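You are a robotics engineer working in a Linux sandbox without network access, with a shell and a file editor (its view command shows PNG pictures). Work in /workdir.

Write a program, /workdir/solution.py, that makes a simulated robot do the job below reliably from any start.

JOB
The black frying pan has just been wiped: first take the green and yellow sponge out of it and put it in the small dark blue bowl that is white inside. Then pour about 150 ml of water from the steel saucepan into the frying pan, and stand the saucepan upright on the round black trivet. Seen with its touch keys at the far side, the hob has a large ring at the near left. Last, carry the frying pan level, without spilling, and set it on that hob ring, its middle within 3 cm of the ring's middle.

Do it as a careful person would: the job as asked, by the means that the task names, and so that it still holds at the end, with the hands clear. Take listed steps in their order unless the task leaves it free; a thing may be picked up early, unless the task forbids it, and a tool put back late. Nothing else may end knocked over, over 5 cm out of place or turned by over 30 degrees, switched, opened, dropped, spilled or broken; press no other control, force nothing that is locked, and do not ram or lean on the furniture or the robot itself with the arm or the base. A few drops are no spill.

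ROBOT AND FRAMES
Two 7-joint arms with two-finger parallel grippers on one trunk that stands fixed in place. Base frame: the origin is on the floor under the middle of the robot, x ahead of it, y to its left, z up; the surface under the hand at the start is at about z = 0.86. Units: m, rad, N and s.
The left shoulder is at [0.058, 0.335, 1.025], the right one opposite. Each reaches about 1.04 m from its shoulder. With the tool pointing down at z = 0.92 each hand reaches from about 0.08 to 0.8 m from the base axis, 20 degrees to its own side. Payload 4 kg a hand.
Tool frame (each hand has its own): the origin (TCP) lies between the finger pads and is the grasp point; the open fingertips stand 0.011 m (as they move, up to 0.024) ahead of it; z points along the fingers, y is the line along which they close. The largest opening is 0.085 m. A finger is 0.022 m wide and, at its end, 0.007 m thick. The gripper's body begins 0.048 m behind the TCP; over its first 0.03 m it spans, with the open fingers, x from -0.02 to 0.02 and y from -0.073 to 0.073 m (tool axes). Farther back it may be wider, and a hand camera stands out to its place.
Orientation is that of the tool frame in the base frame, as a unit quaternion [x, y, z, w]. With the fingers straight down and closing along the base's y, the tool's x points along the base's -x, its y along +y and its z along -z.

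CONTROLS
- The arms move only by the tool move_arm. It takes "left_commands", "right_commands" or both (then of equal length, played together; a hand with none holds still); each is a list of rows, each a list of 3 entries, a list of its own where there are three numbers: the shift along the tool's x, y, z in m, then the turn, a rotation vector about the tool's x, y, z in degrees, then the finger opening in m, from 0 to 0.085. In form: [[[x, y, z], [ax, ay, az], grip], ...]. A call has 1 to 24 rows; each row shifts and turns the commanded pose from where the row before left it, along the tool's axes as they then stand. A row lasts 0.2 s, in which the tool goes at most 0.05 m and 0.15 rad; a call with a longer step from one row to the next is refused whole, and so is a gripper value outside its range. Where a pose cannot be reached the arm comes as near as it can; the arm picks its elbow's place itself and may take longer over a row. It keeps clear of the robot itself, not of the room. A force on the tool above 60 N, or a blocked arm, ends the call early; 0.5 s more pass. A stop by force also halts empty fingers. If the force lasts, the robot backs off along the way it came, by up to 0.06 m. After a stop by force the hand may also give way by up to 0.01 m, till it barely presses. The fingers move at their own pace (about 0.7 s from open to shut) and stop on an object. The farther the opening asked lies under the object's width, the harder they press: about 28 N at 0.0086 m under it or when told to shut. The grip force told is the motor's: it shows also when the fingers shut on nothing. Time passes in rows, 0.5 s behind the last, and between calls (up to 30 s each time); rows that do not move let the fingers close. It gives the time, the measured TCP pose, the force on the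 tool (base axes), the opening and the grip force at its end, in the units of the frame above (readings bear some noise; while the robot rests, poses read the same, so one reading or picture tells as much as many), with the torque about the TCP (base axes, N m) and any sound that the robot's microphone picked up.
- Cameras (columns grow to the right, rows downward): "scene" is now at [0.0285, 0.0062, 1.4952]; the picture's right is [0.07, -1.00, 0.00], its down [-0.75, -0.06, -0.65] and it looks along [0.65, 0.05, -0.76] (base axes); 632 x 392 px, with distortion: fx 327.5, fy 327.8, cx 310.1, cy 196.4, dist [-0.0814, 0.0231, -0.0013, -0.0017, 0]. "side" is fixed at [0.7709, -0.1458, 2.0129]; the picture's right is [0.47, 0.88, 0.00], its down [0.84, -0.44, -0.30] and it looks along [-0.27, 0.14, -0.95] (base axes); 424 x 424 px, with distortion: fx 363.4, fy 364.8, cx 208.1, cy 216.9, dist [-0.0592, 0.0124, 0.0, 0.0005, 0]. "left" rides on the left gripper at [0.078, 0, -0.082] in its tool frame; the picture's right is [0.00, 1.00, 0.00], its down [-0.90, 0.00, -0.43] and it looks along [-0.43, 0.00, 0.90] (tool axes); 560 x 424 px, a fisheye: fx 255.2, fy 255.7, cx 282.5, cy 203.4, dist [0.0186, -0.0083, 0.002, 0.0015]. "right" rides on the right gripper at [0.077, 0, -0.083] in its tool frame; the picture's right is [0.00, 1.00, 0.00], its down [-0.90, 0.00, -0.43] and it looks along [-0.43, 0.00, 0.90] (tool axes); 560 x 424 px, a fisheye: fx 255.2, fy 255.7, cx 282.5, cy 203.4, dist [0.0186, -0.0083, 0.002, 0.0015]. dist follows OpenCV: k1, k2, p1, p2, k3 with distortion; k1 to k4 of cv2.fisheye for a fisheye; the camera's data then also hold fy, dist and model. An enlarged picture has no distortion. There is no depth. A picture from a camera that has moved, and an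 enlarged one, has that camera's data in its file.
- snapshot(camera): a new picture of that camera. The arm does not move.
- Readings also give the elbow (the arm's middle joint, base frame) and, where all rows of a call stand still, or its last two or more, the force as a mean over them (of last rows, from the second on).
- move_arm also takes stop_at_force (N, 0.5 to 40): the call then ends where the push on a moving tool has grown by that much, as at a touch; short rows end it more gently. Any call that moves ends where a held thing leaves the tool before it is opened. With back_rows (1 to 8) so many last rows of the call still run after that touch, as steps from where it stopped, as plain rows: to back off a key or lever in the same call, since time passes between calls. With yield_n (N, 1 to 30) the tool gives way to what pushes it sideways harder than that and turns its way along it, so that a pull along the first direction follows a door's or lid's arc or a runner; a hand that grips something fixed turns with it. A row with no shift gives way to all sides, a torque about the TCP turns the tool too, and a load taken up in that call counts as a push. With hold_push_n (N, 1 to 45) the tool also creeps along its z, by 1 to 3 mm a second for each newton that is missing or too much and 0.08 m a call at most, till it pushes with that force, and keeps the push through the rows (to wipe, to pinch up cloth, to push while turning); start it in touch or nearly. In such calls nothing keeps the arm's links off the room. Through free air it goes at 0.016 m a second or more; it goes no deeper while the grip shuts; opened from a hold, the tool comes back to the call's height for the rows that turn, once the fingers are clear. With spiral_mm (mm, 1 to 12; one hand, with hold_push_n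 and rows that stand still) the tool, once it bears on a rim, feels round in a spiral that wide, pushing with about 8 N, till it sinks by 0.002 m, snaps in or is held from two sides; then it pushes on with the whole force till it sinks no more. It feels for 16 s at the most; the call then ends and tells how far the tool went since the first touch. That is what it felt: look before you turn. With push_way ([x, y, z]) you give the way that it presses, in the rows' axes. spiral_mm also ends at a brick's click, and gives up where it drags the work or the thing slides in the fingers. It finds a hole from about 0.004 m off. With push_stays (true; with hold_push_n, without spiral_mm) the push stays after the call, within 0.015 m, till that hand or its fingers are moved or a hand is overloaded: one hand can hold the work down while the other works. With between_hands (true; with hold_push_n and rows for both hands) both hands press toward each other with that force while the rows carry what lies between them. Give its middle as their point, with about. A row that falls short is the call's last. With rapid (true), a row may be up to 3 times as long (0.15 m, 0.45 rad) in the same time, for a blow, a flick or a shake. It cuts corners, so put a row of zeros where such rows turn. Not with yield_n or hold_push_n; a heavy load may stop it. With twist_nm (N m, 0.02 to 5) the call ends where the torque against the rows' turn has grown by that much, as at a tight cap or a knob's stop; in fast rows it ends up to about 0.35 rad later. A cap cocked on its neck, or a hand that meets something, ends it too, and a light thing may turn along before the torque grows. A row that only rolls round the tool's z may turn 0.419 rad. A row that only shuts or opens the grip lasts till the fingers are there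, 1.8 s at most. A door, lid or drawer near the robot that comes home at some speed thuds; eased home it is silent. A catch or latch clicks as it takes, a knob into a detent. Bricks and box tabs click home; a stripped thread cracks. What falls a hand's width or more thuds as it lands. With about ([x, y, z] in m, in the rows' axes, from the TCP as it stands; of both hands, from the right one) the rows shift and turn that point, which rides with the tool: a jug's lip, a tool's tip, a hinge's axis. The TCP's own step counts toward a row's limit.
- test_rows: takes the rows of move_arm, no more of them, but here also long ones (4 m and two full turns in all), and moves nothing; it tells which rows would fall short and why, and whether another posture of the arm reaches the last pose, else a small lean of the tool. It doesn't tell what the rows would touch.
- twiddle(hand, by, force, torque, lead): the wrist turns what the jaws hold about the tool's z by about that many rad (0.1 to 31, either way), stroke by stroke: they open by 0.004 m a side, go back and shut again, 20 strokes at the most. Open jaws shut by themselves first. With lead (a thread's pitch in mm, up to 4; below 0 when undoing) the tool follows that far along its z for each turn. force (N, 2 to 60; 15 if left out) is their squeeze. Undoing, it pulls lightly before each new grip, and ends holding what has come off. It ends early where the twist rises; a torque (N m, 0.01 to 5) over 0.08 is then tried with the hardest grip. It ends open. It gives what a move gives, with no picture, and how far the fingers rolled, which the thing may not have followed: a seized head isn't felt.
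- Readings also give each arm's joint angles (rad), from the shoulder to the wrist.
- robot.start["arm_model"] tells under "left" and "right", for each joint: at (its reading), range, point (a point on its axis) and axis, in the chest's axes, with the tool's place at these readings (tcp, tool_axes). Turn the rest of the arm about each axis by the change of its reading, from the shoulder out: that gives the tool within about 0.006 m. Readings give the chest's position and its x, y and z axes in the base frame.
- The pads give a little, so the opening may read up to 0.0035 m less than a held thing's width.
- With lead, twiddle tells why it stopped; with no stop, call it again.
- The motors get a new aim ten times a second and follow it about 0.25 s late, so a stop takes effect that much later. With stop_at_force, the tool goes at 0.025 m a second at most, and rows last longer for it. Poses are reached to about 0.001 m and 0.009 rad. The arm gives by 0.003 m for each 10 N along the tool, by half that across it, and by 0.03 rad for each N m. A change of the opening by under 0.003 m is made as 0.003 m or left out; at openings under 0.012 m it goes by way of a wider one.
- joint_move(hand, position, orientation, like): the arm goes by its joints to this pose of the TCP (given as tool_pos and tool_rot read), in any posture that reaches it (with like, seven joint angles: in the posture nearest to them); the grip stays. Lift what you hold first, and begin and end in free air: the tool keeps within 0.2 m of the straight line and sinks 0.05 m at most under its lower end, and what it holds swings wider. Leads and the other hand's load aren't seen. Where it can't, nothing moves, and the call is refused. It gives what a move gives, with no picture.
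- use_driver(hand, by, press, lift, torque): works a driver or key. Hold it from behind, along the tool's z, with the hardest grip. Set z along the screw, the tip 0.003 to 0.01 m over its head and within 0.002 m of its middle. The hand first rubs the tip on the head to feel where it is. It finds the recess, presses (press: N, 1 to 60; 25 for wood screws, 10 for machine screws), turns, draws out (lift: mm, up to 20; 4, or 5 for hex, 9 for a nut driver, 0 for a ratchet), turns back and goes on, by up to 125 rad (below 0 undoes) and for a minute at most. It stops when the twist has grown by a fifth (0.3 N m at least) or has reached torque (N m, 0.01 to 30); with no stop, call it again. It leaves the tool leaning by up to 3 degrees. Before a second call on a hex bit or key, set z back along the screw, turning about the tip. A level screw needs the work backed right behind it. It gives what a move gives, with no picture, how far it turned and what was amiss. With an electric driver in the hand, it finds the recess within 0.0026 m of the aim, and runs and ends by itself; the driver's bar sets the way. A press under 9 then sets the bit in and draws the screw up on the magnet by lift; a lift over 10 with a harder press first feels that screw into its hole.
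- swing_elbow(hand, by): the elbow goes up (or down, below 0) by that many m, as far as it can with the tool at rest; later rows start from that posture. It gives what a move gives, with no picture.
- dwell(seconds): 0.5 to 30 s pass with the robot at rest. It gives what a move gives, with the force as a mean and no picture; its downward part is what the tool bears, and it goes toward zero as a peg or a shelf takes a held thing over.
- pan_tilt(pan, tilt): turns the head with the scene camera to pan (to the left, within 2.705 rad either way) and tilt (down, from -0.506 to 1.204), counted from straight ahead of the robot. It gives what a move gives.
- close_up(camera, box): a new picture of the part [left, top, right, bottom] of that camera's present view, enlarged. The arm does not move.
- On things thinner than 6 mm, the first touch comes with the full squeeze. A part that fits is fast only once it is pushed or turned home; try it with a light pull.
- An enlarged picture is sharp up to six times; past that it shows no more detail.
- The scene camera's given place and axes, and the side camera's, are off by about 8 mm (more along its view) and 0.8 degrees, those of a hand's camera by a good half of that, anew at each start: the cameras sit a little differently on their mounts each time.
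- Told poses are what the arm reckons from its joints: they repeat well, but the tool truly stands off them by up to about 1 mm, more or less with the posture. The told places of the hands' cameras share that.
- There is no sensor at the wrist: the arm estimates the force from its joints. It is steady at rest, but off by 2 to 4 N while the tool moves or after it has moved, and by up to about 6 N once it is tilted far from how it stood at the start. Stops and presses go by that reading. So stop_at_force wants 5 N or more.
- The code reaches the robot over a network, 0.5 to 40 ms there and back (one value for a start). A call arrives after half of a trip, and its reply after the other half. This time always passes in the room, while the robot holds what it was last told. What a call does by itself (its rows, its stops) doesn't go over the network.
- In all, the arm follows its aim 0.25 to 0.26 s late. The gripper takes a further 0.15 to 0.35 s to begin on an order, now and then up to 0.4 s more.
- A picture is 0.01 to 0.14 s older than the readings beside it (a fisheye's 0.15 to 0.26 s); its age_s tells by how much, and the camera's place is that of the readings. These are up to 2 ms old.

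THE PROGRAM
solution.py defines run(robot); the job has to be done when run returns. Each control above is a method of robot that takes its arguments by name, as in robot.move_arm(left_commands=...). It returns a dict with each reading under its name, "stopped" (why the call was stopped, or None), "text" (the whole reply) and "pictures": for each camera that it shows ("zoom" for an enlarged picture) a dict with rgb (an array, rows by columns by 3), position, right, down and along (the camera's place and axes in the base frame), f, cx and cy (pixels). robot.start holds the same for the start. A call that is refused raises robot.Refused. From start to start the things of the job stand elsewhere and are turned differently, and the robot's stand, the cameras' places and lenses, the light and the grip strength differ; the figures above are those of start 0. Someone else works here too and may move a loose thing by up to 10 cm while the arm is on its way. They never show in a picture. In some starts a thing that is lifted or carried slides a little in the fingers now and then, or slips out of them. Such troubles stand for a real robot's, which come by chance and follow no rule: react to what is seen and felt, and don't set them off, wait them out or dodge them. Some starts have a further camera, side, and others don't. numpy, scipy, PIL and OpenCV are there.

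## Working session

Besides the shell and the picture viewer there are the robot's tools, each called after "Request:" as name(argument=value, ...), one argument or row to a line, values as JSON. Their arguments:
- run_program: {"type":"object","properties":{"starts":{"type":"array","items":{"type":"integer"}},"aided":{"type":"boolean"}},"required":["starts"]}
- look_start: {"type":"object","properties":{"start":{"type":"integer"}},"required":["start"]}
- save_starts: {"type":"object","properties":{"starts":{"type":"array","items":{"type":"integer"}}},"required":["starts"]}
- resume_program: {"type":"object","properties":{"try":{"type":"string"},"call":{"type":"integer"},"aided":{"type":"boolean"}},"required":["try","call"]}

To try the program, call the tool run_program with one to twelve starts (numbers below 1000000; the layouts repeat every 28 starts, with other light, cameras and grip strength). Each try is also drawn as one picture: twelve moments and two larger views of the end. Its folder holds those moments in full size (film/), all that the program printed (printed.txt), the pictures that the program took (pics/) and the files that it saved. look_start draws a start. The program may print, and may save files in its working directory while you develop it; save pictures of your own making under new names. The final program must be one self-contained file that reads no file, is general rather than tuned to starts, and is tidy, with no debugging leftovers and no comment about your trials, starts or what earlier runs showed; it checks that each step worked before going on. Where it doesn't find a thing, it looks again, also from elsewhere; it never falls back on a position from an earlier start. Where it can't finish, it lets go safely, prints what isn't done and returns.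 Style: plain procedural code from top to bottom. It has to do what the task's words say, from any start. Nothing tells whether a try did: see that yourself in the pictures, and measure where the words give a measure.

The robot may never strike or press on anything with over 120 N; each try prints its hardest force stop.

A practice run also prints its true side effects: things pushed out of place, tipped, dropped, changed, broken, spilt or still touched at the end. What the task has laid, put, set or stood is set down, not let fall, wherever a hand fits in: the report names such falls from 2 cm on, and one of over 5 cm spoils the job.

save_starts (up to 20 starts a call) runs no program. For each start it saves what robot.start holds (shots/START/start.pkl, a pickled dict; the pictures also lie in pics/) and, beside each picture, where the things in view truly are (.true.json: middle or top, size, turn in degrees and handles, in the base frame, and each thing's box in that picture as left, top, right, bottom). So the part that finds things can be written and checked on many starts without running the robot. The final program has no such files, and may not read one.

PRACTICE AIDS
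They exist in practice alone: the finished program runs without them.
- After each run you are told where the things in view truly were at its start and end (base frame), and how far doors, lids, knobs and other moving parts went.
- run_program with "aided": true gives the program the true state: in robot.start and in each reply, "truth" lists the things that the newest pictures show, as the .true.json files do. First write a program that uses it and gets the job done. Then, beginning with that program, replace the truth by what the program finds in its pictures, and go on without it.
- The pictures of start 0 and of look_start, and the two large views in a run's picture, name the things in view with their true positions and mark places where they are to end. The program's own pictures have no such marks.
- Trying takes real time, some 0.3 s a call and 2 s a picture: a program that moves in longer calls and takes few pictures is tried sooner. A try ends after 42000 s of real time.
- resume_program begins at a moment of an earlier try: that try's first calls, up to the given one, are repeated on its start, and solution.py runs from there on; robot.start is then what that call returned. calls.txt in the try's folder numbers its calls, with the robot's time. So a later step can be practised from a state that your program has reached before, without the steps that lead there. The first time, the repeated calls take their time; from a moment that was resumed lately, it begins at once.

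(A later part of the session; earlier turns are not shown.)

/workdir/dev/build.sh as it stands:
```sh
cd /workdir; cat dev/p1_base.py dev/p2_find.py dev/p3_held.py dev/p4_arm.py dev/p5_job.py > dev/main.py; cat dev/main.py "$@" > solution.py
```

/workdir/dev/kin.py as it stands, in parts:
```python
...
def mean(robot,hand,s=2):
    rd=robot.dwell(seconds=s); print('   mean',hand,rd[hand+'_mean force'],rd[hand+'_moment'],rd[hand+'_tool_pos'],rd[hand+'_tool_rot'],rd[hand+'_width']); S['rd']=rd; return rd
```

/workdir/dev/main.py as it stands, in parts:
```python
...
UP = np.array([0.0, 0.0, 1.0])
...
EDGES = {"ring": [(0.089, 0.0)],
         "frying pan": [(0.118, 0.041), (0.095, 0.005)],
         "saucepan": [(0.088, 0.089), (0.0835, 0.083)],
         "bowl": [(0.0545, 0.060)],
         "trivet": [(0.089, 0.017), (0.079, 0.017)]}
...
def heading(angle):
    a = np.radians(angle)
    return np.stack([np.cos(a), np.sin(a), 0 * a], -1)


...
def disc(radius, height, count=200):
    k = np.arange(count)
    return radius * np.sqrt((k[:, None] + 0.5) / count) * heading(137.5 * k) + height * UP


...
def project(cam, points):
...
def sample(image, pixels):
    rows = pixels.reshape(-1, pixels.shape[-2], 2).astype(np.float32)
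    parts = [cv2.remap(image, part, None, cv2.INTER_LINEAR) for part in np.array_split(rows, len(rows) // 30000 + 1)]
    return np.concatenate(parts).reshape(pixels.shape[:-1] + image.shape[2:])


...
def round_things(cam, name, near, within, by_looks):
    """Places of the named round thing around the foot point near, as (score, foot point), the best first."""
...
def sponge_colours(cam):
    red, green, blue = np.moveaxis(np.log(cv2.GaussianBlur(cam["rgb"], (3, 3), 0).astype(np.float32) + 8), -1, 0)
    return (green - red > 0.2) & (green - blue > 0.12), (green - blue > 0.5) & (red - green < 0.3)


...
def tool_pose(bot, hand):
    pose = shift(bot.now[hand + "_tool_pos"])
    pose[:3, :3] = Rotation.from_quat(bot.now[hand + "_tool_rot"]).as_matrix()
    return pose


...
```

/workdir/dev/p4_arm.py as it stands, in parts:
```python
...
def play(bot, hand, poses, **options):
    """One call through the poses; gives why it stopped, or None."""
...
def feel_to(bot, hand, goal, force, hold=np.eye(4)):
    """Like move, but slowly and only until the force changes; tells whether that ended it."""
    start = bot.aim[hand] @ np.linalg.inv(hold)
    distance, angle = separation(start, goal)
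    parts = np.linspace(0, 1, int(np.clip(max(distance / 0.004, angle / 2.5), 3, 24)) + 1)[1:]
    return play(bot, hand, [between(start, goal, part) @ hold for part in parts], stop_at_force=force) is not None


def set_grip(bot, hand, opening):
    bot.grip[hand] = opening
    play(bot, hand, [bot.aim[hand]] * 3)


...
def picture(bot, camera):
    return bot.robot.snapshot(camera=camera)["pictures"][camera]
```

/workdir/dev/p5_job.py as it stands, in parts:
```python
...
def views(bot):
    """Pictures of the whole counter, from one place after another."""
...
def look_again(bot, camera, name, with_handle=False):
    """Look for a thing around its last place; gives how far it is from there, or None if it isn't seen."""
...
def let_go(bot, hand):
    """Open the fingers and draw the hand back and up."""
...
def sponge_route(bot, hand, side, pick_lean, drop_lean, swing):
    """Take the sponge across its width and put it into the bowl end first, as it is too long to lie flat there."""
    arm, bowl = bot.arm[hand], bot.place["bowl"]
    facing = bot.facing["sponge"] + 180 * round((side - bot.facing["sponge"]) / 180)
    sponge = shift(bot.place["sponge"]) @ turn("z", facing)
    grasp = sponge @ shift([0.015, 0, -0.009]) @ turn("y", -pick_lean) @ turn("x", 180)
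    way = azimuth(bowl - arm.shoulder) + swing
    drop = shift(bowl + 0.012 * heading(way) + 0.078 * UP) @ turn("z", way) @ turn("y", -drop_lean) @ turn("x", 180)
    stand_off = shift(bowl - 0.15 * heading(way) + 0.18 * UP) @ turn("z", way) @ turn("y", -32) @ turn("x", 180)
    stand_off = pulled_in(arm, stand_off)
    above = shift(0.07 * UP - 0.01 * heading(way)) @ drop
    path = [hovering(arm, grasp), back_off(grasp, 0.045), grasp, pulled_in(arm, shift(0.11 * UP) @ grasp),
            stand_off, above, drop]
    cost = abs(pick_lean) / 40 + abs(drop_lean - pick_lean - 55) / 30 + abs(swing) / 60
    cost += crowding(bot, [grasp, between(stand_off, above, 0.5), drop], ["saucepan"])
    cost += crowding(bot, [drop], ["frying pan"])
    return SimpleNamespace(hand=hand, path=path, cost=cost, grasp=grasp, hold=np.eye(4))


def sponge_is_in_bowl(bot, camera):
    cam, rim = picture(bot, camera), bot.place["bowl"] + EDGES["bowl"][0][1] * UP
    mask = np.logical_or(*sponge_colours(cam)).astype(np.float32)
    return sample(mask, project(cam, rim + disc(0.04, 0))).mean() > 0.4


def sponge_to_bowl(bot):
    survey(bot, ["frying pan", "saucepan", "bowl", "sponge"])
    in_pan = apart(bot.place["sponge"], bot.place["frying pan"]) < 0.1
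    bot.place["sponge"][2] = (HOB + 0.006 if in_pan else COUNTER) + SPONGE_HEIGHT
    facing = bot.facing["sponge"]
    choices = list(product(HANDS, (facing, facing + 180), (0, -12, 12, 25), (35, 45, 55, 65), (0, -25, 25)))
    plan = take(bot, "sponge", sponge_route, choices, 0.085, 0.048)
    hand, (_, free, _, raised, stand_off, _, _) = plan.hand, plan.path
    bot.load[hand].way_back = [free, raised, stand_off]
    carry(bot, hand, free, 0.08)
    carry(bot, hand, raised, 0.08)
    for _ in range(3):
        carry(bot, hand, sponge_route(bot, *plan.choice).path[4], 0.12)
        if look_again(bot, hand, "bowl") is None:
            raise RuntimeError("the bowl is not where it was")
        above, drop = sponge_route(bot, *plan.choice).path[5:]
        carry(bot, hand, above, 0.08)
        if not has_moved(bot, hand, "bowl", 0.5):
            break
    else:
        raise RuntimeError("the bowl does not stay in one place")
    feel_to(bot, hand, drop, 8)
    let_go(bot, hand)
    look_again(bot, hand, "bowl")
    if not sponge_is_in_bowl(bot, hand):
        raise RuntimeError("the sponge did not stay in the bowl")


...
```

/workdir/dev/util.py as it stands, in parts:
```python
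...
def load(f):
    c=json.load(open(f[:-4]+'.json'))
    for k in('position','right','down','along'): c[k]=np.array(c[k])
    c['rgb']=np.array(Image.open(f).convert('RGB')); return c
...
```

View /workdir/dev/m.png

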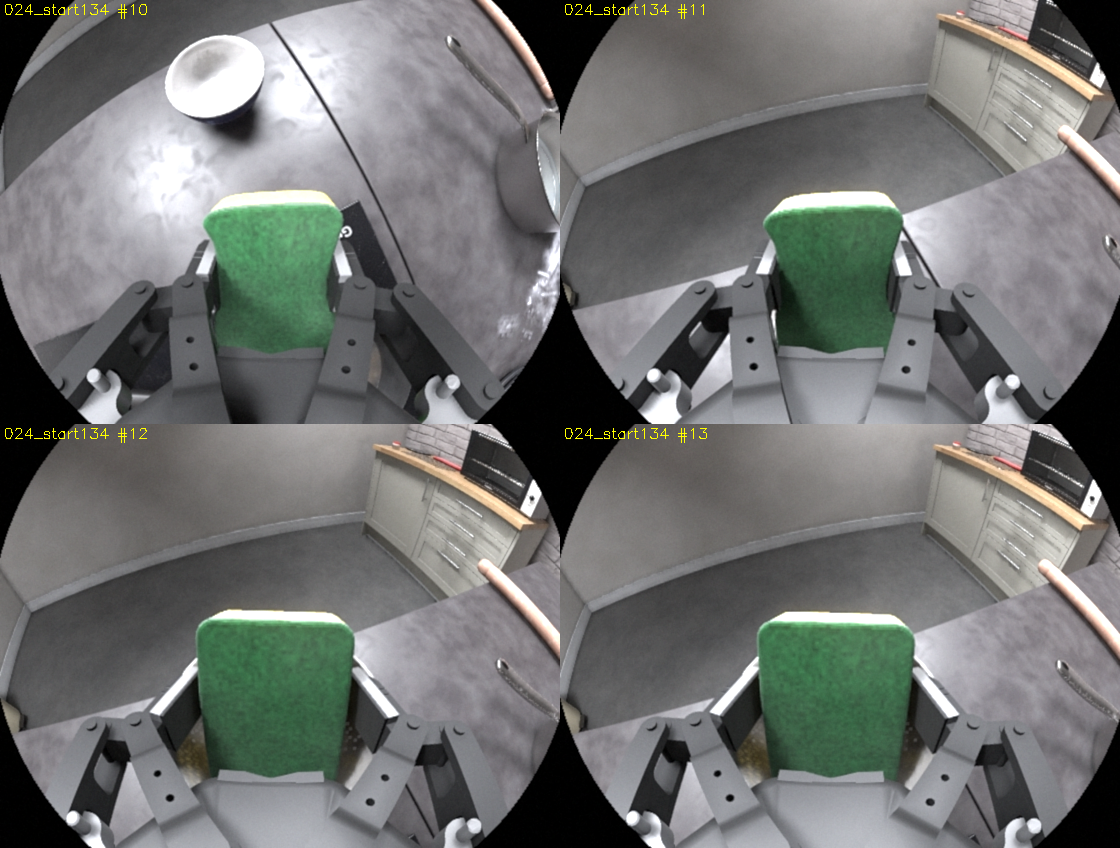

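```bash
cd /workdir; cat > dev/b6.py <<'E'
import sys,glob,re,pickle,numpy as np
for pat in sys.argv[1:]:
  for d in sorted(glob.glob('runs/%s*'%pat)):
    try: L=open(d+'/log.txt').read().split('\n')
    except: continue
    plan=None
    for i,l in enumerate(L):
        if 'plan sponge_route' in l: plan=re.sub(r'\d+\.\d{5,}',lambda m:'%.0f'%float(m.group()),l.split('sponge_route')[1])[:38]
        if re.search(r'#\d+ (left|right) bowl',l) and L[i+1].startswith('  feel'):
            print(d[5:],plan,'|',L[i+1].split('real')[1][4:50],'|',L[i+2][7:85])
E
python3 dev/b6.py 021 022 023 024; python3 - <<'E'
import json,glob
t=json.load(open(sorted(glob.glob('/workdir/shots/22/pics/*scene.true.json'))[0]))
for x in (t if isinstance(t,list) else t['things']):
    if x['name'] in('sponge','navy flowered bowl'): print(x)
E
```

```text
021_start100  (('left', 270.0, 12, 65, 0), 0.37, [0 |  False left 0.7 mm [-1.7, -2.2, 1.3]  | 0.085 0.0851 0.0 [0.417, 1.114, -0.049, 0.93, -0.271, -0.038, 0.319]
021_start101  (('right', 270.0, -12, 45, 0), 0.37,  |  False left 2.3 mm [-0.5, 0.7, 0.2]  | 0.085 0.0852 0.0 [-0.024, 1.084, -0.211, 0.723, 0.279, 0.565, -0.127]
021_start102  (('left', 90.0, 0, 55, 0), 0.0, [0.5, |  False left 1.7 mm [1.9, -1.7, 0.6]  | 0.085 0.0852 0.1 [0.34, 1.246, -0.311, 0.494, 0.433, 0.471, -0.162]
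021_start103  (('left', 270.0, 12, 65, 0), 0.37, [0 |  False left 1.1 mm [0.2, 0.6, -0.5]  | 0.085 0.0852 0.2 [0.351, 1.187, 0.035, 0.759, -0.33, 0.065, 0.304]
021_start104  (('left', 270.0, 12, 65, 0), 0.37, [0 |  False left 1.8 mm [-1.0, -0.5, 0.1]  | 0.085 0.0852 0.0 [0.241, 1.126, -0.031, 0.899, -0.41, -0.019, 0.433]
021_start105  (('right', 93, 12, 65, 0), 0.37, [0.4 |  False left 1.2 mm [-1.2, -0.9, -1.0]  | 0.085 0.0853 0.1 [0.101, 1.108, -0.038, 0.944, -0.412, -0.052, 0.442]
021_start106  (('left', 270.0, 12, 65, 0), 0.37, [0 |  False left 1.7 mm [-0.2, -2.3, -0.4]  | 0.085 0.0851 0.1 [0.407, 1.306, 0.148, 0.475, -0.304, 0.239, 0.176]
021_start107  (('left', 268, 12, 65, 0), 0.37, [0.4 |  False left 1.2 mm [-0.9, 0.4, 1.6]  | 0.085 0.0849 0.1 [0.665, 1.278, 0.105, 0.545, -0.276, 0.194, 0.187]
021_start108  (('right', 93, 0, 55, 0), 0.0, [0.5,  |  False left 1.0 mm [0.1, 1.7, 1.0]  | 0.085 0.0852 0.2 [0.134, 0.953, 0.059, 1.124, -0.33, 0.115, 0.295]
021_start109  (('left', 90.0, -12, 45, 0), 0.37, [0 |  False left 2.5 mm [-0.7, 1.0, -0.3]  | 0.085 0.0851 0.0 [0.187, 1.021, -0.23, 0.866, 0.351, 0.496, -0.195]
021_start32  (('right', 90.0, 12, 65, 0), 0.37, [0 |  False left 1.8 mm [-0.4, 1.3, 1.8]  | 0.085 0.0851 0.0 [-0.312, 0.817, -0.38, 1.754, -0.25, -0.559, 0.452]
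021_start56  (('left', 270.0, 12, 65, 0), 0.37, [0 |  False left 1.3 mm [1.4, 0.8, 2.1]  | 0.085 0.0852 0.0 [0.199, 1.077, -0.096, 1.025, -0.316, -0.099, 0.389]
022_start110  (('right', 270.0, -12, 45, 0), 0.37,  |  False left 1.9 mm [0.2, -1.1, 0.1]  | 0.085 0.0853 0.0 [0.024, 1.005, -0.204, 0.89, 0.302, 0.482, -0.166]
022_start111  (('right', 90.0, 12, 65, 0), 0.37, [0 |  False left 0.7 mm [0.4, 1.6, 0.5]  | 0.085 0.0851 0.0 [0.112, 1.148, 0.005, 0.846, -0.368, 0.012, 0.365]
022_start112  (('left', 270.0, 12, 65, 0), 0.37, [0 |  False left 0.9 mm [-0.5, 1.5, -0.9]  | 0.085 0.0851 0.1 [0.19, 1.065, -0.122, 1.052, -0.349, -0.119, 0.443]
022_start113  (('left', 270.0, 12, 65, 0), 0.37, [0 |  False left 2.8 mm [1.4, -0.3, 0.0]  | 0.085 0.085 0.0 [0.414, 1.234, 0.079, 0.646, -0.358, 0.134, 0.288]
022_start114  (('right', 270.0, -12, 45, 0), 0.37,  |  False left 1.2 mm [2.2, 2.0, -0.5]  | 0.085 0.0847 0.1 [-0.052, 0.915, -0.173, 1.077, 0.312, 0.384, -0.204]
022_start115  (('left', 270.0, 12, 65, 0), 0.37, [0 |  False left 0.9 mm [0.3, -1.5, 0.7]  | 0.085 0.0852 0.1 [0.41, 1.148, -0.012, 0.846, -0.335, 0.01, 0.354]
022_start116  (('right', 270.0, -12, 45, 0), 0.37,  |  False left 2.9 mm [-0.5, 0.5, 0.5]  | 0.085 0.0851 0.0 [-0.108, 0.712, -0.058, 1.496, 0.262, 0.161, -0.244]
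022_start117  (('right', 270.0, -12, 45, 0), 0.37,  |  False left 2.0 mm [0.9, 1.9, -0.7]  | 0.085 0.0852 0.1 [-0.192, 0.757, -0.075, 1.398, 0.232, 0.213, -0.202]
022_start118  (('right', 90.0, 12, 65, 0), 0.37, [0 |  False left 1.2 mm [0.6, -0.3, -2.2]  | 0.085 0.0852 0.0 [0.169, 1.141, -0.01, 0.859, -0.339, 0.007, 0.349]
022_start119  (('right', 90.0, 12, 65, 0), 0.37, [0 |  False left 0.8 mm [1.0, -2.2, 0.4]  | 0.085 0.0851 0.0 [-0.049, 1.054, -0.112, 1.072, -0.332, -0.122, 0.422]
022_start120  (('right', 270.0, 0, 55, 0), 0.0, [0. |  False left 1.5 mm [0.0, 1.1, -0.2]  | 0.085 0.0848 0.0 [0.236, 1.14, -0.265, 0.737, 0.482, 0.34, -0.274]
022_start121  (('right', 270.0, -12, 45, 0), 0.37,  |  False left 1.1 mm [-0.4, -1.3, -2.0]  | 0.085 0.0852 0.0 [0.089, 1.021, -0.209, 0.853, 0.318, 0.497, -0.176]
024_start122  (('right', 270.0, 0, 55, 0), 0.0, [0. |  False left 1.8 mm [[-2.5, -0.2, 1.2]]  | 0.085 0.0848 0.0 [0.023, 1.063, -0.133, 0.89, 0.347, 0.244, -0.248] [-2.5, -0.
024_start127  (('left', 270.0, 12, 65, 0), 0.37, [0 |  False left 0.8 mm [[0.8, 2.4, 4.0]]  | 0.085 0.0849 0.2 [0.346, 1.082, -0.086, 1.009, -0.248, -0.087, 0.318] [0.8, 2.
024_start128  (('left', 270.0, 12, 65, 0), 0.37, [0 |  False left 3.7 mm [[-1.7, 0.6, 4.1]]  | 0.085 0.0851 0.0 [0.431, 1.134, -0.024, 0.883, -0.293, -0.005, 0.316] [-3.1, 1
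024_start130  (('left', 270.0, 0, 65, 0), 0.33, [0. |  False left 2.3 mm [[-0.2, 0.1, 2.3]]  | 0.085 0.0851 0.0 [0.405, 1.187, 0.002, 0.759, -0.248, 0.063, 0.251] [-0.3, -0.
024_start132  (('left', 270.0, 12, 65, 0), 0.37, [0 |  False left 1.0 mm [[0.4, 1.3, 0.2]]  | 0.085 0.0853 0.1 [0.232, 1.114, -0.058, 0.937, -0.335, -0.049, 0.382] [0.3, 1.
024_start134  (('left', 270.0, 12, 65, 0), 0.37, [0 |  False left 9.4 mm [[3.6, -1.8, 4.0]]  | 0.085 0.0855 0.1 [0.403, 1.344, 0.178, 0.429, -0.358, 0.244, 0.197] [1.5, -1.5
{'name': 'sponge', 'centre': [0.596, 0.025, 0.886], 'corners': [[0.566, 0.07, 0.873], [0.566, -0.02, 0.873], [0.626, -0.02, 0.873], [0.625, 0.07, 0.899]], 'top_z': 0.902, 'box': [267, 184, 302, 208]}
{'name': 'navy flowered bowl', 'centre': [0.978, -0.033, 0.89], 'size': [0.112, 0.109, 0.061], 'yaw': 41.0, 'tilt': 0, 'foot_top_z': [0.86, 0.921], 'box': [284, 105, 315, 131]}
```

```bash
cd /workdir; python3 - <<'E'
import pickle,numpy as np
from scipy.spatial.transform import Rotation as R
for d,idx in (('024_start134',range(4,14)),('021_start106',range(1,7))):
  L=pickle.load(open('runs/%s/log.pkl'%d,'rb'))
  for i in idx:
    n=L[i]['now']; M=R.from_quat(n['left_tool_rot']).as_matrix()
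    print(i,L[i]['camera'],n['time_s'],n['left_tool_pos'],'lean %.2f'%np.degrees(np.arccos(-M[2,2])),'roll %.2f'%np.degrees(np.arcsin(M[2,1])),n['left_joint angles'],n['left_wrist_force'],repr(n.get('text','')[:90]))
E
grep -h -B1 "grip 0.048" runs/02[1-4]*/log.txt | cut -c1-130 | grep grip | awk '{print $3,$4,$NF}' | tr '\n' ';'
```

```text
4 left 40.2 [0.5976, 0.0084, 1.0595] lean 11.94 roll 0.08 [0.431, 0.742, -0.038, 0.744, -0.161, 1.566, 1.107] [0.0, 1.6, 2.6] 'time_s: 40.2\nleft_tool_pos: [0.5976, 0.0084, 1.0595]\nleft_tool_rot: [0.703, -0.703, 0.073,'
5 left 42.5 [0.6005, 0.0168, 0.9255] lean 11.85 roll 0.17 [0.415, 0.782, -0.03, 1.096, -0.182, 1.182, 1.196] [1.2, -0.7, 2.4] 'time_s: 42.5\nleft_tool_pos: [0.6005, 0.0168, 0.9255]\nleft_tool_rot: [0.704, -0.703, 0.072,'
6 scene 80.8 [0.3467, 0.7278, 1.1703] lean 13.82 roll -0.25 [-0.922, 0.251, 0.035, 1.197, -0.005, 1.452, 0.003] [0.5, -0.8, 2.6] 'time_s: 80.8\nleft_tool_pos: [0.3467, 0.7278, 1.1703]\nleft_tool_rot: [0.883, 0.454, 0.106, '
7 left 88.0 [0.5416, 0.0811, 1.0597] lean 11.77 roll 0.07 [0.344, 0.506, -0.035, 1.161, -0.178, 1.401, 1.222] [0.7, 0.9, 2.4] 'time_s: 88.0\nleft_tool_pos: [0.5416, 0.0811, 1.0597]\nleft_tool_rot: [-0.703, 0.704, -0.072'
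8 left 90.4 [0.6028, 0.0156, 1.0592] lean 11.78 roll 0.17 [0.415, 0.757, -0.04, 0.714, -0.162, 1.592, 1.159] [-0.2, 0.9, 1.0] 'time_s: 90.4\nleft_tool_pos: [0.6028, 0.0156, 1.0592]\nleft_tool_rot: [-0.689, 0.717, -0.07,'
9 left 92.8 [0.605, 0.0251, 0.9256] lean 12.11 roll -0.04 [0.379, 0.791, -0.068, 1.084, -0.159, 1.196, 1.246] [1.4, -0.7, 1.9] 'time_s: 92.8\nleft_tool_pos: [0.605, 0.0251, 0.9256]\nleft_tool_rot: [-0.686, 0.719, -0.073,'
10 left 104.2 [0.7788, -0.0156, 1.0296] lean 32.03 roll -0.18 [0.538, 0.864, 0.279, 0.738, -0.274, 1.004, 0.124] [0.8, -0.3, 1.0] 'time_s: 104.2\nleft_tool_pos: [0.7788, -0.0156, 1.0296]\nleft_tool_rot: [0.936, -0.218, 0.26'
11 left 109.0 [0.9801, -0.0307, 0.9973] lean 65.04 roll -0.07 [0.412, 1.223, 0.204, 0.475, -0.356, 0.323, 0.18] [2.2, -1.5, 1.6] 'time_s: 109.0\nleft_tool_pos: [0.9801, -0.0307, 0.9973]\nleft_tool_rot: [0.828, -0.158, 0.52'
12 left 119.1 [0.9394, -0.0144, 1.0618] lean 65.02 roll -0.13 [0.417, 1.002, 0.143, 0.759, -0.333, 0.258, 0.232] [1.9, -1.2, -1.9] 'time_s: 119.1\nleft_tool_pos: [0.9394, -0.0144, 1.0618]\nleft_tool_rot: [0.828, -0.159, 0.52'
13 left 119.1 [0.9394, -0.0144, 1.0618] lean 65.02 roll -0.13 [0.417, 1.002, 0.143, 0.759, -0.333, 0.258, 0.232] [1.9, -1.2, -1.9] 'time_s: 119.1\nleft_tool_pos: [0.9394, -0.0144, 1.0618]\nleft_tool_rot: [0.828, -0.159, 0.52'
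1 left 25.0 [0.5902, 0.0153, 1.0599] lean 12.10 roll 0.06 [0.415, 0.707, -0.059, 0.81, -0.152, 1.532, 1.114] [-0.2, -1.5, -0.8] 'time_s: 25.0\nleft_tool_pos: [0.5902, 0.0153, 1.0599]\nleft_tool_rot: [-0.702, 0.704, -0.074'
2 left 27.2 [0.5916, 0.0208, 0.9367] lean 12.10 roll 0.24 [0.387, 0.75, -0.08, 1.127, -0.148, 1.18, 1.176] [1.7, -0.3, 0.4] 'time_s: 27.2\nleft_tool_pos: [0.5916, 0.0208, 0.9367]\nleft_tool_rot: [-0.703, 0.703, -0.073'
3 left 38.9 [0.8179, 0.0358, 1.0397] lean 32.14 roll -0.03 [0.435, 0.92, 0.25, 0.585, -0.244, 1.093, 0.087] [-0.3, -0.6, -1.3] 'time_s: 38.9\nleft_tool_pos: [0.8179, 0.0358, 1.0397]\nleft_tool_rot: [0.944, -0.178, 0.272,'
4 left 43.0 [0.9737, -0.034, 1.0067] lean 64.73 roll -0.30 [0.415, 1.196, 0.175, 0.506, -0.302, 0.321, 0.159] [-1.0, -1.8, -0.6] 'time_s: 43.0\nleft_tool_pos: [0.9737, -0.034, 1.0067]\nleft_tool_rot: [0.829, -0.161, 0.526,'
5 left 53.0 [0.9324, -0.017, 1.0596] lean 64.72 roll -0.36 [0.426, 0.986, 0.148, 0.796, -0.353, 0.241, 0.253] [-1.3, -1.8, -1.8] 'time_s: 53.0\nleft_tool_pos: [0.9324, -0.017, 1.0596]\nleft_tool_rot: [0.829, -0.162, 0.526,'
6 left 53.0 [0.9324, -0.017, 1.0596] lean 64.72 roll -0.36 [0.426, 0.986, 0.148, 0.796, -0.353, 0.241, 0.253] [-1.3, -1.8, -1.8] 'time_s: 53.0\nleft_tool_pos: [0.9324, -0.017, 1.0596]\nleft_tool_rot: [0.829, -0.162, 0.526,'
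0.0505 6.0 1.178];0.05 6.6 -1.957];0.0496 6.5 -2.014];0.0484 6.9 1.178];0.0501 6.6 1.288];0.05 6.2 1.18];0.0502 6.7 1.194];0.0499 5.7 1.253];0.0503 6.0 1.012];0.0495 6.6 -1.777];0.0496 5.6 1.152];0.0501 6.3 1.26];0.0497 6.0 -1.965];0.0496 7.3 1.098];0.0509 5.6 1.286];0.0499 6.6 1.271];0.0496 6.6 -1.97];0.0496 6.1 1.093];0.05 6.6 -1.899];0.05 6.7 -1.897];0.05 6.3 1.021];0.05 6.2 1.114];0.0504 6.5 -2.087];0.0504 5.4 -1.967];0.0508 9.2 11.1];0.0505 10.9 16.0];0.0531 11.7 17.1];0.0507 9.6 16.5];0.05 7.1 3.1];0.0504 9.4 18.3];0.0501 9.3 16.5];
```

```bash
cd /workdir; cat > dev/e15.py <<'E'


def run(robot):
    bot = SimpleNamespace(robot=robot, now=robot.start)
    def go(label, rows, **k):
        bot.now = robot.move_arm(left_commands=rows, **k)
        t = bot.now["text"]
        print(label, bot.now["left_tool_pos"], bot.now["left_wrist_force"], bot.now["stopped"], "|", [l for l in t.split("\n") if not l.startswith(("left_", "right_", "chest", "head", "time"))])
    print(robot.start["left_tool_pos"])
    z = [0, 0, 0]
    go("grip", [[z, z, 0.048]] * 3)
    go("back 5", [[[0, 0, -0.01], z, 0.048]] * 5)
    go("back 5", [[[0, 0, -0.01], z, 0.048]] * 5)
    R = tool_pose(bot, "left")[:3, :3]
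    d = (R.T @ np.array([0.02, 0, 0])).tolist()
    go("x+0.3", [[d, z, 0.048]] * 15)
    go("still", [[z, z, 0.048]] * 3)
    go("x-0.1", [[[-v for v in d], z, 0.048]] * 5)
    go("x-0.2", [[[-v for v in d], z, 0.048]] * 10)
E
sh dev/build.sh dev/e15.py
```

```text
(no output)
```

Request:
resume_program(
  try="024_start134",
  call=16,
)

```text
start 134: the program ran to its end; ended at 58 s after 7 calls; force stops 0; side effects: sponge is still touched; picture: runs/025_start134/film.png
truly, at the start (base frame, m): sponge middle [0.596, 0.024, 0.886]; navy flowered bowl middle [0.978, -0.033, 0.89], turned 41.0 degrees; saucepan middle [0.752, -0.381, 0.909], turned 28.0 degrees; frying pan middle [0.621, 0.095, 0.903], turned 70.0 degrees; trivet top [0.311, -0.245, 0.878], turned 96.0 degrees; hob back right ring top [0.398, 0.32, 0.866], turned 90.0 degrees; trivet middle [0.311, -0.245, 0.869], turned 96.0 degrees; meat pie middle [0.448, -0.522, 0.881], turned 90.0 degrees
truly, at the end (base frame, m): sponge middle [0.409, 0.045, 0.97]; navy flowered bowl middle [0.978, -0.033, 0.89], turned 41.0 degrees; saucepan middle [0.752, -0.381, 0.909], turned 28.0 degrees; frying pan middle [0.635, 0.095, 0.903], turned 70.0 degrees; trivet top [0.311, -0.245, 0.878], turned 96.0 degrees; hob back right ring top [0.398, 0.32, 0.866], turned 90.0 degrees; meat pie middle [0.447, -0.742, 0.881], turned 90.0 degrees; trivet middle [0.311, -0.245, 0.869], turned 96.0 degrees; pastry brush middle [0.28, -0.667, 0.869], turned 90.0 degrees; meat pie middle [0.448, -0.522, 0.881], turned 90.0 degrees; hob power key middle [0.764, 0.042, 0.866], slid to -0.0 (shut 0.0, open 0.002); flour bag middle [0.527, -0.971, 0.946], turned 134.0 degrees; hob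 one zone key middle [0.764, 0.182, 0.866], slid to -0.0 (shut 0.0, open 0.002); hob two zone key middle [0.764, 0.222, 0.866], slid to -0.0 (shut 0.0, open 0.002); hob three zone key middle [0.764, 0.262, 0.866], slid to -0.0 (shut 0.0, open 0.002)
truly, parts that move: hob one zone key slides from 0 (shut) to 2 (open) mm: -0 at the start, -0 to -0 on the way, -0 at the end; hob four zone key slides from 0 (shut) to 2 (open) mm: -0 at the start, -0 to -0 on the way, -0 at the end; hob power key slides from 0 (shut) to 2 (open) mm: -0 at the start, -0 to -0 on the way, -0 at the end; hob two zone key slides from 0 (shut) to 2 (open) mm: -0 at the start, -0 to -0 on the way, -0 at the end; hob three zone key slides from 0 (shut) to 2 (open) mm: -0 at the start, -0 to -0 on the way, -0 at the end
[0.6011, 0.0076, 0.8831]
grip [0.6021, 0.0057, 0.893] [-1.2, -1.0, 18.4] None | ["left joints allow a turn about the tool's z of: [2.443, -4.712]"]
back 5 [0.6001, 0.0183, 0.931] [0.0, -0.4, 1.3] None | ["left joints allow a turn about the tool's z of: [2.443, -4.712]"]
back 5 [0.6, 0.0288, 0.979] [1.3, -0.4, 1.7] None | ["left joints allow a turn about the tool's z of: [2.269, -4.538]"]
x+0.3 [0.7089, 0.0288, 0.978] [-0.4, 0.3, 1.4] None | ['left hand out of reach, approached as far as the arm can: row 6 (row 6: joint 4 at its end (1 is at the shoulder); short by 0.011 m and 0.0 rad)', "left joints allow a turn about the tool's z of: [1.745, -4.189]"]
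still [0.7091, 0.0285, 0.9786] [-0.3, 0.3, 1.5] None | ["left joints allow a turn about the tool's z of: [1.745, -4.189]"]
x-0.1 [0.6087, 0.0287, 0.9779] [0.7, 0.7, 1.5] None | ["left joints allow a turn about the tool's z of: [2.269, -4.538]"]
x-0.2 [0.4086, 0.0285, 0.9778] [1.3, -0.9, 1.6] None | ["left joints allow a turn about the tool's z of: [3.142, -4.887]"]
```

```bash
cd /workdir; cat > dev/t18.py <<'E'
import sys,glob,pickle,numpy as np,cv2
sys.path.insert(0,'dev')
from main import *
tiles=[]
for d in sorted(glob.glob('runs/02[0-4]_*')+glob.glob('runs/01[5-9]_*')):
    try: L=pickle.load(open(d+'/log.pkl','rb'))
    except: continue
    first=[e for e in L if e['camera']=='scene' and any(c[:2]==('round','bowl') for c in e['calls'] if c[0]=='round')]
    after=[e for e in L if e['camera']=='scene' and any(c[:2]==('round','ring') for c in e['calls'] if c[0]=='round')]
    hand=[c[2] for e in L if e['camera']!='scene' for c in e['calls'] if c[0]=='round' and c[1]=='bowl']
    if not(first and after and hand): continue
    b=hand[-1]; out=[]
    for e in (first[0],after[0]):
        cam=e['cam']; mask=np.logical_or(*sponge_colours(cam)).astype(np.float32)
        r=round_things(cam,'bowl',b,0.14,False)
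        out.append('%.2f %.2f | %.2f %s f %.2f, %.2f'%(sample(mask,project(cam,b+disc(0.04,0.06))).mean(),sample(mask,project(cam,b+disc(0.055,0.06))).mean(),r[0][0],np.round(1000*(r[0][1]-b)[:2]),sample(mask,project(cam,r[0][1]+disc(0.04,0.06))).mean(),r[1][0]))
    print(d[5:],' || '.join(out))
    u,v=project(cam,b+0.05*UP).astype(int); t=cv2.resize(cam['rgb'][v-30:v+30,u-30:u+30,::-1],None,fx=2,fy=2); tiles.append(t)
while len(tiles)%10: tiles.append(tiles[0]*0)
cv2.imwrite('dev/m.png',np.vstack([np.hstack(tiles[i:i+10]) for i in range(0,len(tiles),10)]))
E
sh dev/build.sh; python3 dev/t18.py
```

```text
016_start29 0.00 0.00 | 0.90 [1. 4.] f 0.00, 0.41 || 0.84 0.58 | 0.62 [7. 9.] f 0.88, 0.42
021_start100 0.00 0.00 | 0.85 [26. -6.] f 0.00, 0.41 || 0.58 0.41 | 0.58 [34. -9.] f 0.88, 0.40
021_start101 0.00 0.00 | 0.83 [1. 6.] f 0.00, 0.48 || 0.85 0.61 | 0.48 [-109.   44.] f 0.00, 0.45
021_start102 0.00 0.00 | 0.92 [-14. -12.] f 0.00, 0.36 || 0.73 0.61 | 0.61 [-13.  -9.] f 0.84, 0.37
021_start103 0.00 0.00 | 0.92 [-30.  -8.] f 0.00, 0.42 || 0.80 0.66 | 0.62 [-27.  -5.] f 0.84, 0.41
021_start104 0.00 0.00 | 0.90 [11.  5.] f 0.00, 0.47 || 0.74 0.50 | 0.58 [11.  8.] f 0.85, 0.47
021_start105 0.00 0.00 | 0.91 [-23.  -4.] f 0.00, 0.38 || 0.88 0.69 | 0.57 [-24.  -5.] f 0.87, 0.38
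021_start106 0.00 0.00 | 0.93 [-5. 10.] f 0.00, 0.46 || 0.80 0.62 | 0.58 [-3. 13.] f 0.84, 0.46
021_start107 0.00 0.00 | 0.74 [-13.   3.] f 0.00, 0.31 || 0.90 0.69 | 0.65 [-3.  3.] f 0.90, 0.35
021_start108 0.00 0.00 | 0.76 [10. 14.] f 0.00, 0.48 || 0.73 0.54 | 0.55 [18. 15.] f 0.87, 0.48
021_start109 0.00 0.00 | 0.88 [24. -2.] f 0.00, 0.47 || 0.63 0.44 | 0.60 [28. -4.] f 0.86, 0.46
021_start32 0.00 0.00 | 0.72 [10. -7.] f 0.00, 0.37 || 0.85 0.58 | 0.53 [11. -1.] f 0.89, 0.37
021_start56 0.00 0.00 | 0.90 [ 14. -15.] f 0.00, 0.41 || 0.64 0.47 | 0.60 [18. -8.] f 0.86, 0.44
022_start110 0.00 0.00 | 0.86 [-4.  2.] f 0.00, 0.45 || 0.87 0.64 | 0.50 [0. 1.] f 0.87, 0.44
022_start111 0.00 0.00 | 0.89 [ 0. -2.] f 0.00, 0.40 || 0.83 0.57 | 0.53 [1. 2.] f 0.82, 0.53
022_start112 0.00 0.00 | 0.92 [-12.   4.] f 0.00, 0.43 || 0.84 0.65 | 0.62 [-12.   9.] f 0.85, 0.42
022_start113 0.00 0.00 | 0.92 [ 1. 18.] f 0.00, 0.40 || 0.68 0.58 | 0.64 [ 3. 22.] f 0.86, 0.43
022_start114 0.00 0.00 | 0.74 [17. 13.] f 0.00, 0.51 || 0.63 0.48 | 0.56 [24. 15.] f 0.86, 0.51
022_start115 0.00 0.00 | 0.93 [-26.  -3.] f 0.00, 0.41 || 0.82 0.66 | 0.62 [-23.   0.] f 0.83, 0.42
022_start116 0.00 0.00 | 0.79 [17.  4.] f 0.00, 0.40 || 0.74 0.53 | 0.59 [19.  8.] f 0.89, 0.39
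022_start117 0.00 0.00 | 0.74 [6. 2.] f 0.00, 0.53 || 0.80 0.54 | 0.53 [13.  2.] f 0.84, 0.52
022_start118 0.00 0.00 | 0.86 [-0. 10.] f 0.00, 0.41 || 0.78 0.55 | 0.46 [ 3. 13.] f 0.81, 0.42
022_start119 0.00 0.00 | 0.84 [27. 13.] f 0.00, 0.48 || 0.54 0.42 | 0.53 [35. 14.] f 0.85, 0.48
022_start120 0.00 0.00 | 0.92 [-19.  -3.] f 0.00, 0.41 || 0.88 0.69 | 0.61 [-19.  -6.] f 0.87, 0.39
022_start121 0.00 0.00 | 0.87 [-4. -3.] f 0.00, 0.42 || 0.86 0.65 | 0.53 [-2.  0.] f 0.86, 0.41
024_start122 0.00 0.00 | 0.87 [-1. 13.] f 0.00, 0.41 || 0.77 0.58 | 0.54 [ 5. 15.] f 0.83, 0.39
024_start127 0.00 0.00 | 0.90 [-7.  7.] f 0.00, 0.39 || 0.83 0.64 | 0.58 [-9. 10.] f 0.83, 0.38
024_start128 0.00 0.00 | 0.89 [11. -6.] f 0.00, 0.42 || 0.70 0.49 | 0.62 [ 17. -14.] f 0.87, 0.40
024_start130 0.00 0.00 | 0.91 [14.  8.] f 0.00, 0.37 || 0.80 0.55 | 0.61 [18.  7.] f 0.86, 0.39
024_start132 0.00 0.00 | 0.91 [ 21. -14.] f 0.00, 0.46 || 0.65 0.48 | 0.60 [ 20. -12.] f 0.88, 0.46
024_start134 0.00 0.00 | 0.91 [-2. 18.] f 0.00, 0.46 || 0.00 0.00 | 0.36 [75. 99.] f 0.00, 0.36
```

View /workdir/dev/m.png

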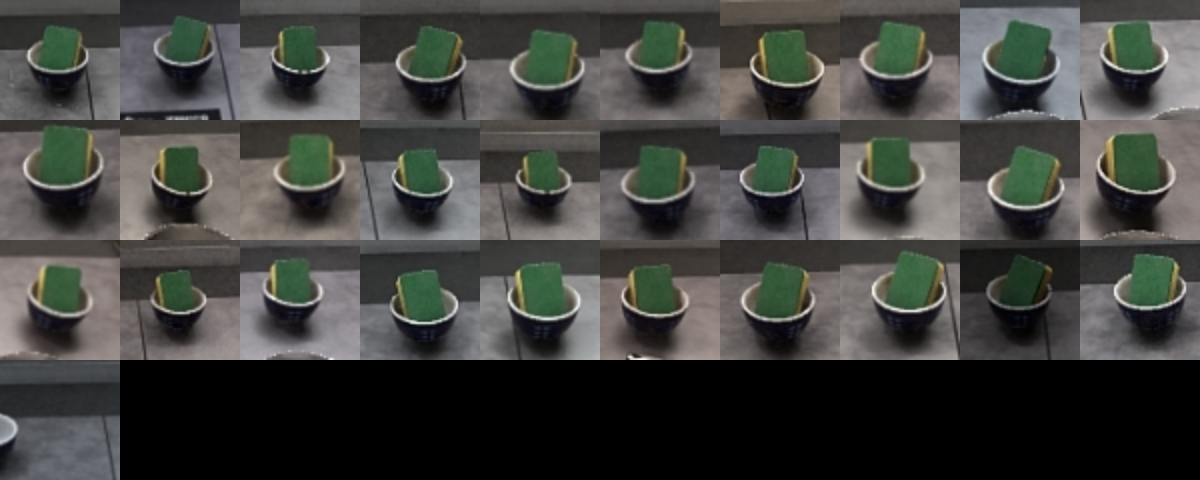

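```bash
cd /workdir; python3 - <<'E'
import glob,pickle,numpy as np
for d in sorted(glob.glob('runs/02[124]_*')):
    L=pickle.load(open(d+'/log.pkl','rb'))
    a=[e for e in L if e['camera']=='scene' and e['truth']]
    if not a: continue
    g=lambda e,n:[t for t in e['truth'] if t['name']==n]
    for e in a[1:]:
        s,b=g(e,'sponge'),g(e,'navy flowered bowl')
        if s and b and np.linalg.norm(np.array(s[0]['centre'])-b[0]['centre'])<.1:
            b0=g(a[0],'navy flowered bowl')[0]
            print(d[5:],np.round(np.array(s[0]['centre'])[:2]-b[0]['centre'][:2],3),s[0]['centre'][2],s[0]['top_z'],'bowl moved',np.round(np.array(b[0]['centre'])-b0['centre'],3),b[0]['yaw']-b0['yaw']); break
E
```

```text
021_start100 [ 0.01  -0.005] 0.914 0.958 bowl moved [0. 0. 0.] 0.0
021_start101 [0.015 0.   ] 0.916 0.961 bowl moved [0. 0. 0.] 0.0
021_start102 [ 0.01  -0.005] 0.915 0.958 bowl moved [0. 0. 0.] 0.0
021_start103 [ 0.011 -0.003] 0.915 0.958 bowl moved [0. 0. 0.] 0.0
021_start104 [ 0.012 -0.003] 0.915 0.959 bowl moved [0. 0. 0.] 0.0
021_start105 [0.012 0.001] 0.915 0.958 bowl moved [0. 0. 0.] 0.0
021_start106 [ 0.011 -0.004] 0.914 0.957 bowl moved [0. 0. 0.] 0.0
021_start107 [ 0.013 -0.006] 0.915 0.96 bowl moved [0.005 0.    0.   ] 12.0
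021_start108 [0.01  0.002] 0.914 0.957 bowl moved [0. 0. 0.] 0.0
021_start109 [ 0.011 -0.002] 0.914 0.957 bowl moved [0.001 0.001 0.   ] 2.0
021_start32 [0.013 0.001] 0.915 0.959 bowl moved [0. 0. 0.] 0.0
021_start56 [ 0.012 -0.001] 0.915 0.959 bowl moved [0.004 0.002 0.   ] 9.0
022_start110 [0.011 0.002] 0.914 0.958 bowl moved [0. 0. 0.] 0.0
022_start111 [0.012 0.002] 0.915 0.958 bowl moved [0. 0. 0.] 0.0
022_start112 [ 0.011 -0.003] 0.914 0.958 bowl moved [0. 0. 0.] 0.0
022_start113 [ 0.011 -0.004] 0.914 0.958 bowl moved [0. 0. 0.] 0.0
022_start114 [0.013 0.   ] 0.915 0.959 bowl moved [0. 0. 0.] 0.0
022_start115 [ 0.012 -0.004] 0.915 0.959 bowl moved [0. 0. 0.] 0.0
022_start116 [0.01  0.001] 0.914 0.956 bowl moved [0. 0. 0.] 0.0
022_start117 [ 0.012 -0.001] 0.915 0.958 bowl moved [0. 0. 0.] 0.0
022_start118 [0.013 0.003] 0.915 0.959 bowl moved [0. 0. 0.] 0.0
022_start119 [0.012 0.001] 0.914 0.958 bowl moved [0. 0. 0.] 0.0
022_start120 [0.014 0.004] 0.915 0.96 bowl moved [0. 0. 0.] -1.0
022_start121 [0.012 0.002] 0.914 0.958 bowl moved [0. 0. 0.] 0.0
024_start122 [0.013 0.001] 0.914 0.958 bowl moved [0. 0. 0.] 0.0
024_start127 [ 0.012 -0.005] 0.915 0.959 bowl moved [0. 0. 0.] 0.0
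024_start128 [ 0.013 -0.007] 0.915 0.959 bowl moved [ 0.002 -0.005  0.   ] -10.0
024_start130 [ 0.013 -0.011] 0.917 0.963 bowl moved [ 0.003 -0.004  0.   ] -12.0
024_start132 [ 0.01  -0.002] 0.914 0.956 bowl moved [0. 0. 0.] 0.0
```

```bash
cd /workdir; mkdir -p dev/old/c5; cp dev/p[1-5]_*.py dev/old/c5/; python3 - <<'E'
import re
p='dev/p4_arm.py'; s=open(p).read()
s=s.replace('''    play(bot, hand, [bot.aim[hand]] * 3)
''','''    bot.now = bot.robot.move_arm(**{hand + "_commands": [[[0, 0, 0], [0, 0, 0], opening]] * 3})
''')
open(p,'w').write(s)
p='dev/p5_job.py'; s=open(p).read()
s=s.replace("0.012 * heading(way) + 0.078 * UP","0.012 * heading(way) + 0.083 * UP")
s=s.replace('''def sponge_is_in_bowl(bot, camera):
    cam, rim = picture(bot, camera), bot.place["bowl"] + EDGES["bowl"][0][1] * UP
    mask = np.logical_or(*sponge_colours(cam)).astype(np.float32)
    return sample(mask, project(cam, rim + disc(0.04, 0))).mean() > 0.4
''','''def sponge_is_in_bowl(bot):
    mouth = bot.place["bowl"] + disc(0.04, EDGES["bowl"][0][1])
    for cam in views(bot):
        if sample(np.logical_or(*sponge_colours(cam)).astype(np.float32), project(cam, mouth)).mean() > 0.25:
            return True
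    return False
''')
s=s.replace('''    feel_to(bot, hand, drop, 8)
    let_go(bot, hand)
    look_again(bot, hand, "bowl")
    if not sponge_is_in_bowl(bot, hand):
''','''    feel_to(bot, hand, drop, 8)
    bot.load[hand].opening = 0.074  # wide open, the fingers could catch in the bowl
    let_go(bot, hand)
    if not sponge_is_in_bowl(bot):
''')
open(p,'w').write(s)
E
cat > dev/e16.py <<'E'


# ======== dry run: the sponge alone
def find_places(bot): pass
pour_water = saucepan_to_trivet = pan_to_ring = find_places
E
sh dev/build.sh dev/hook.py dev/e16.py
```

```text
(no output)
```

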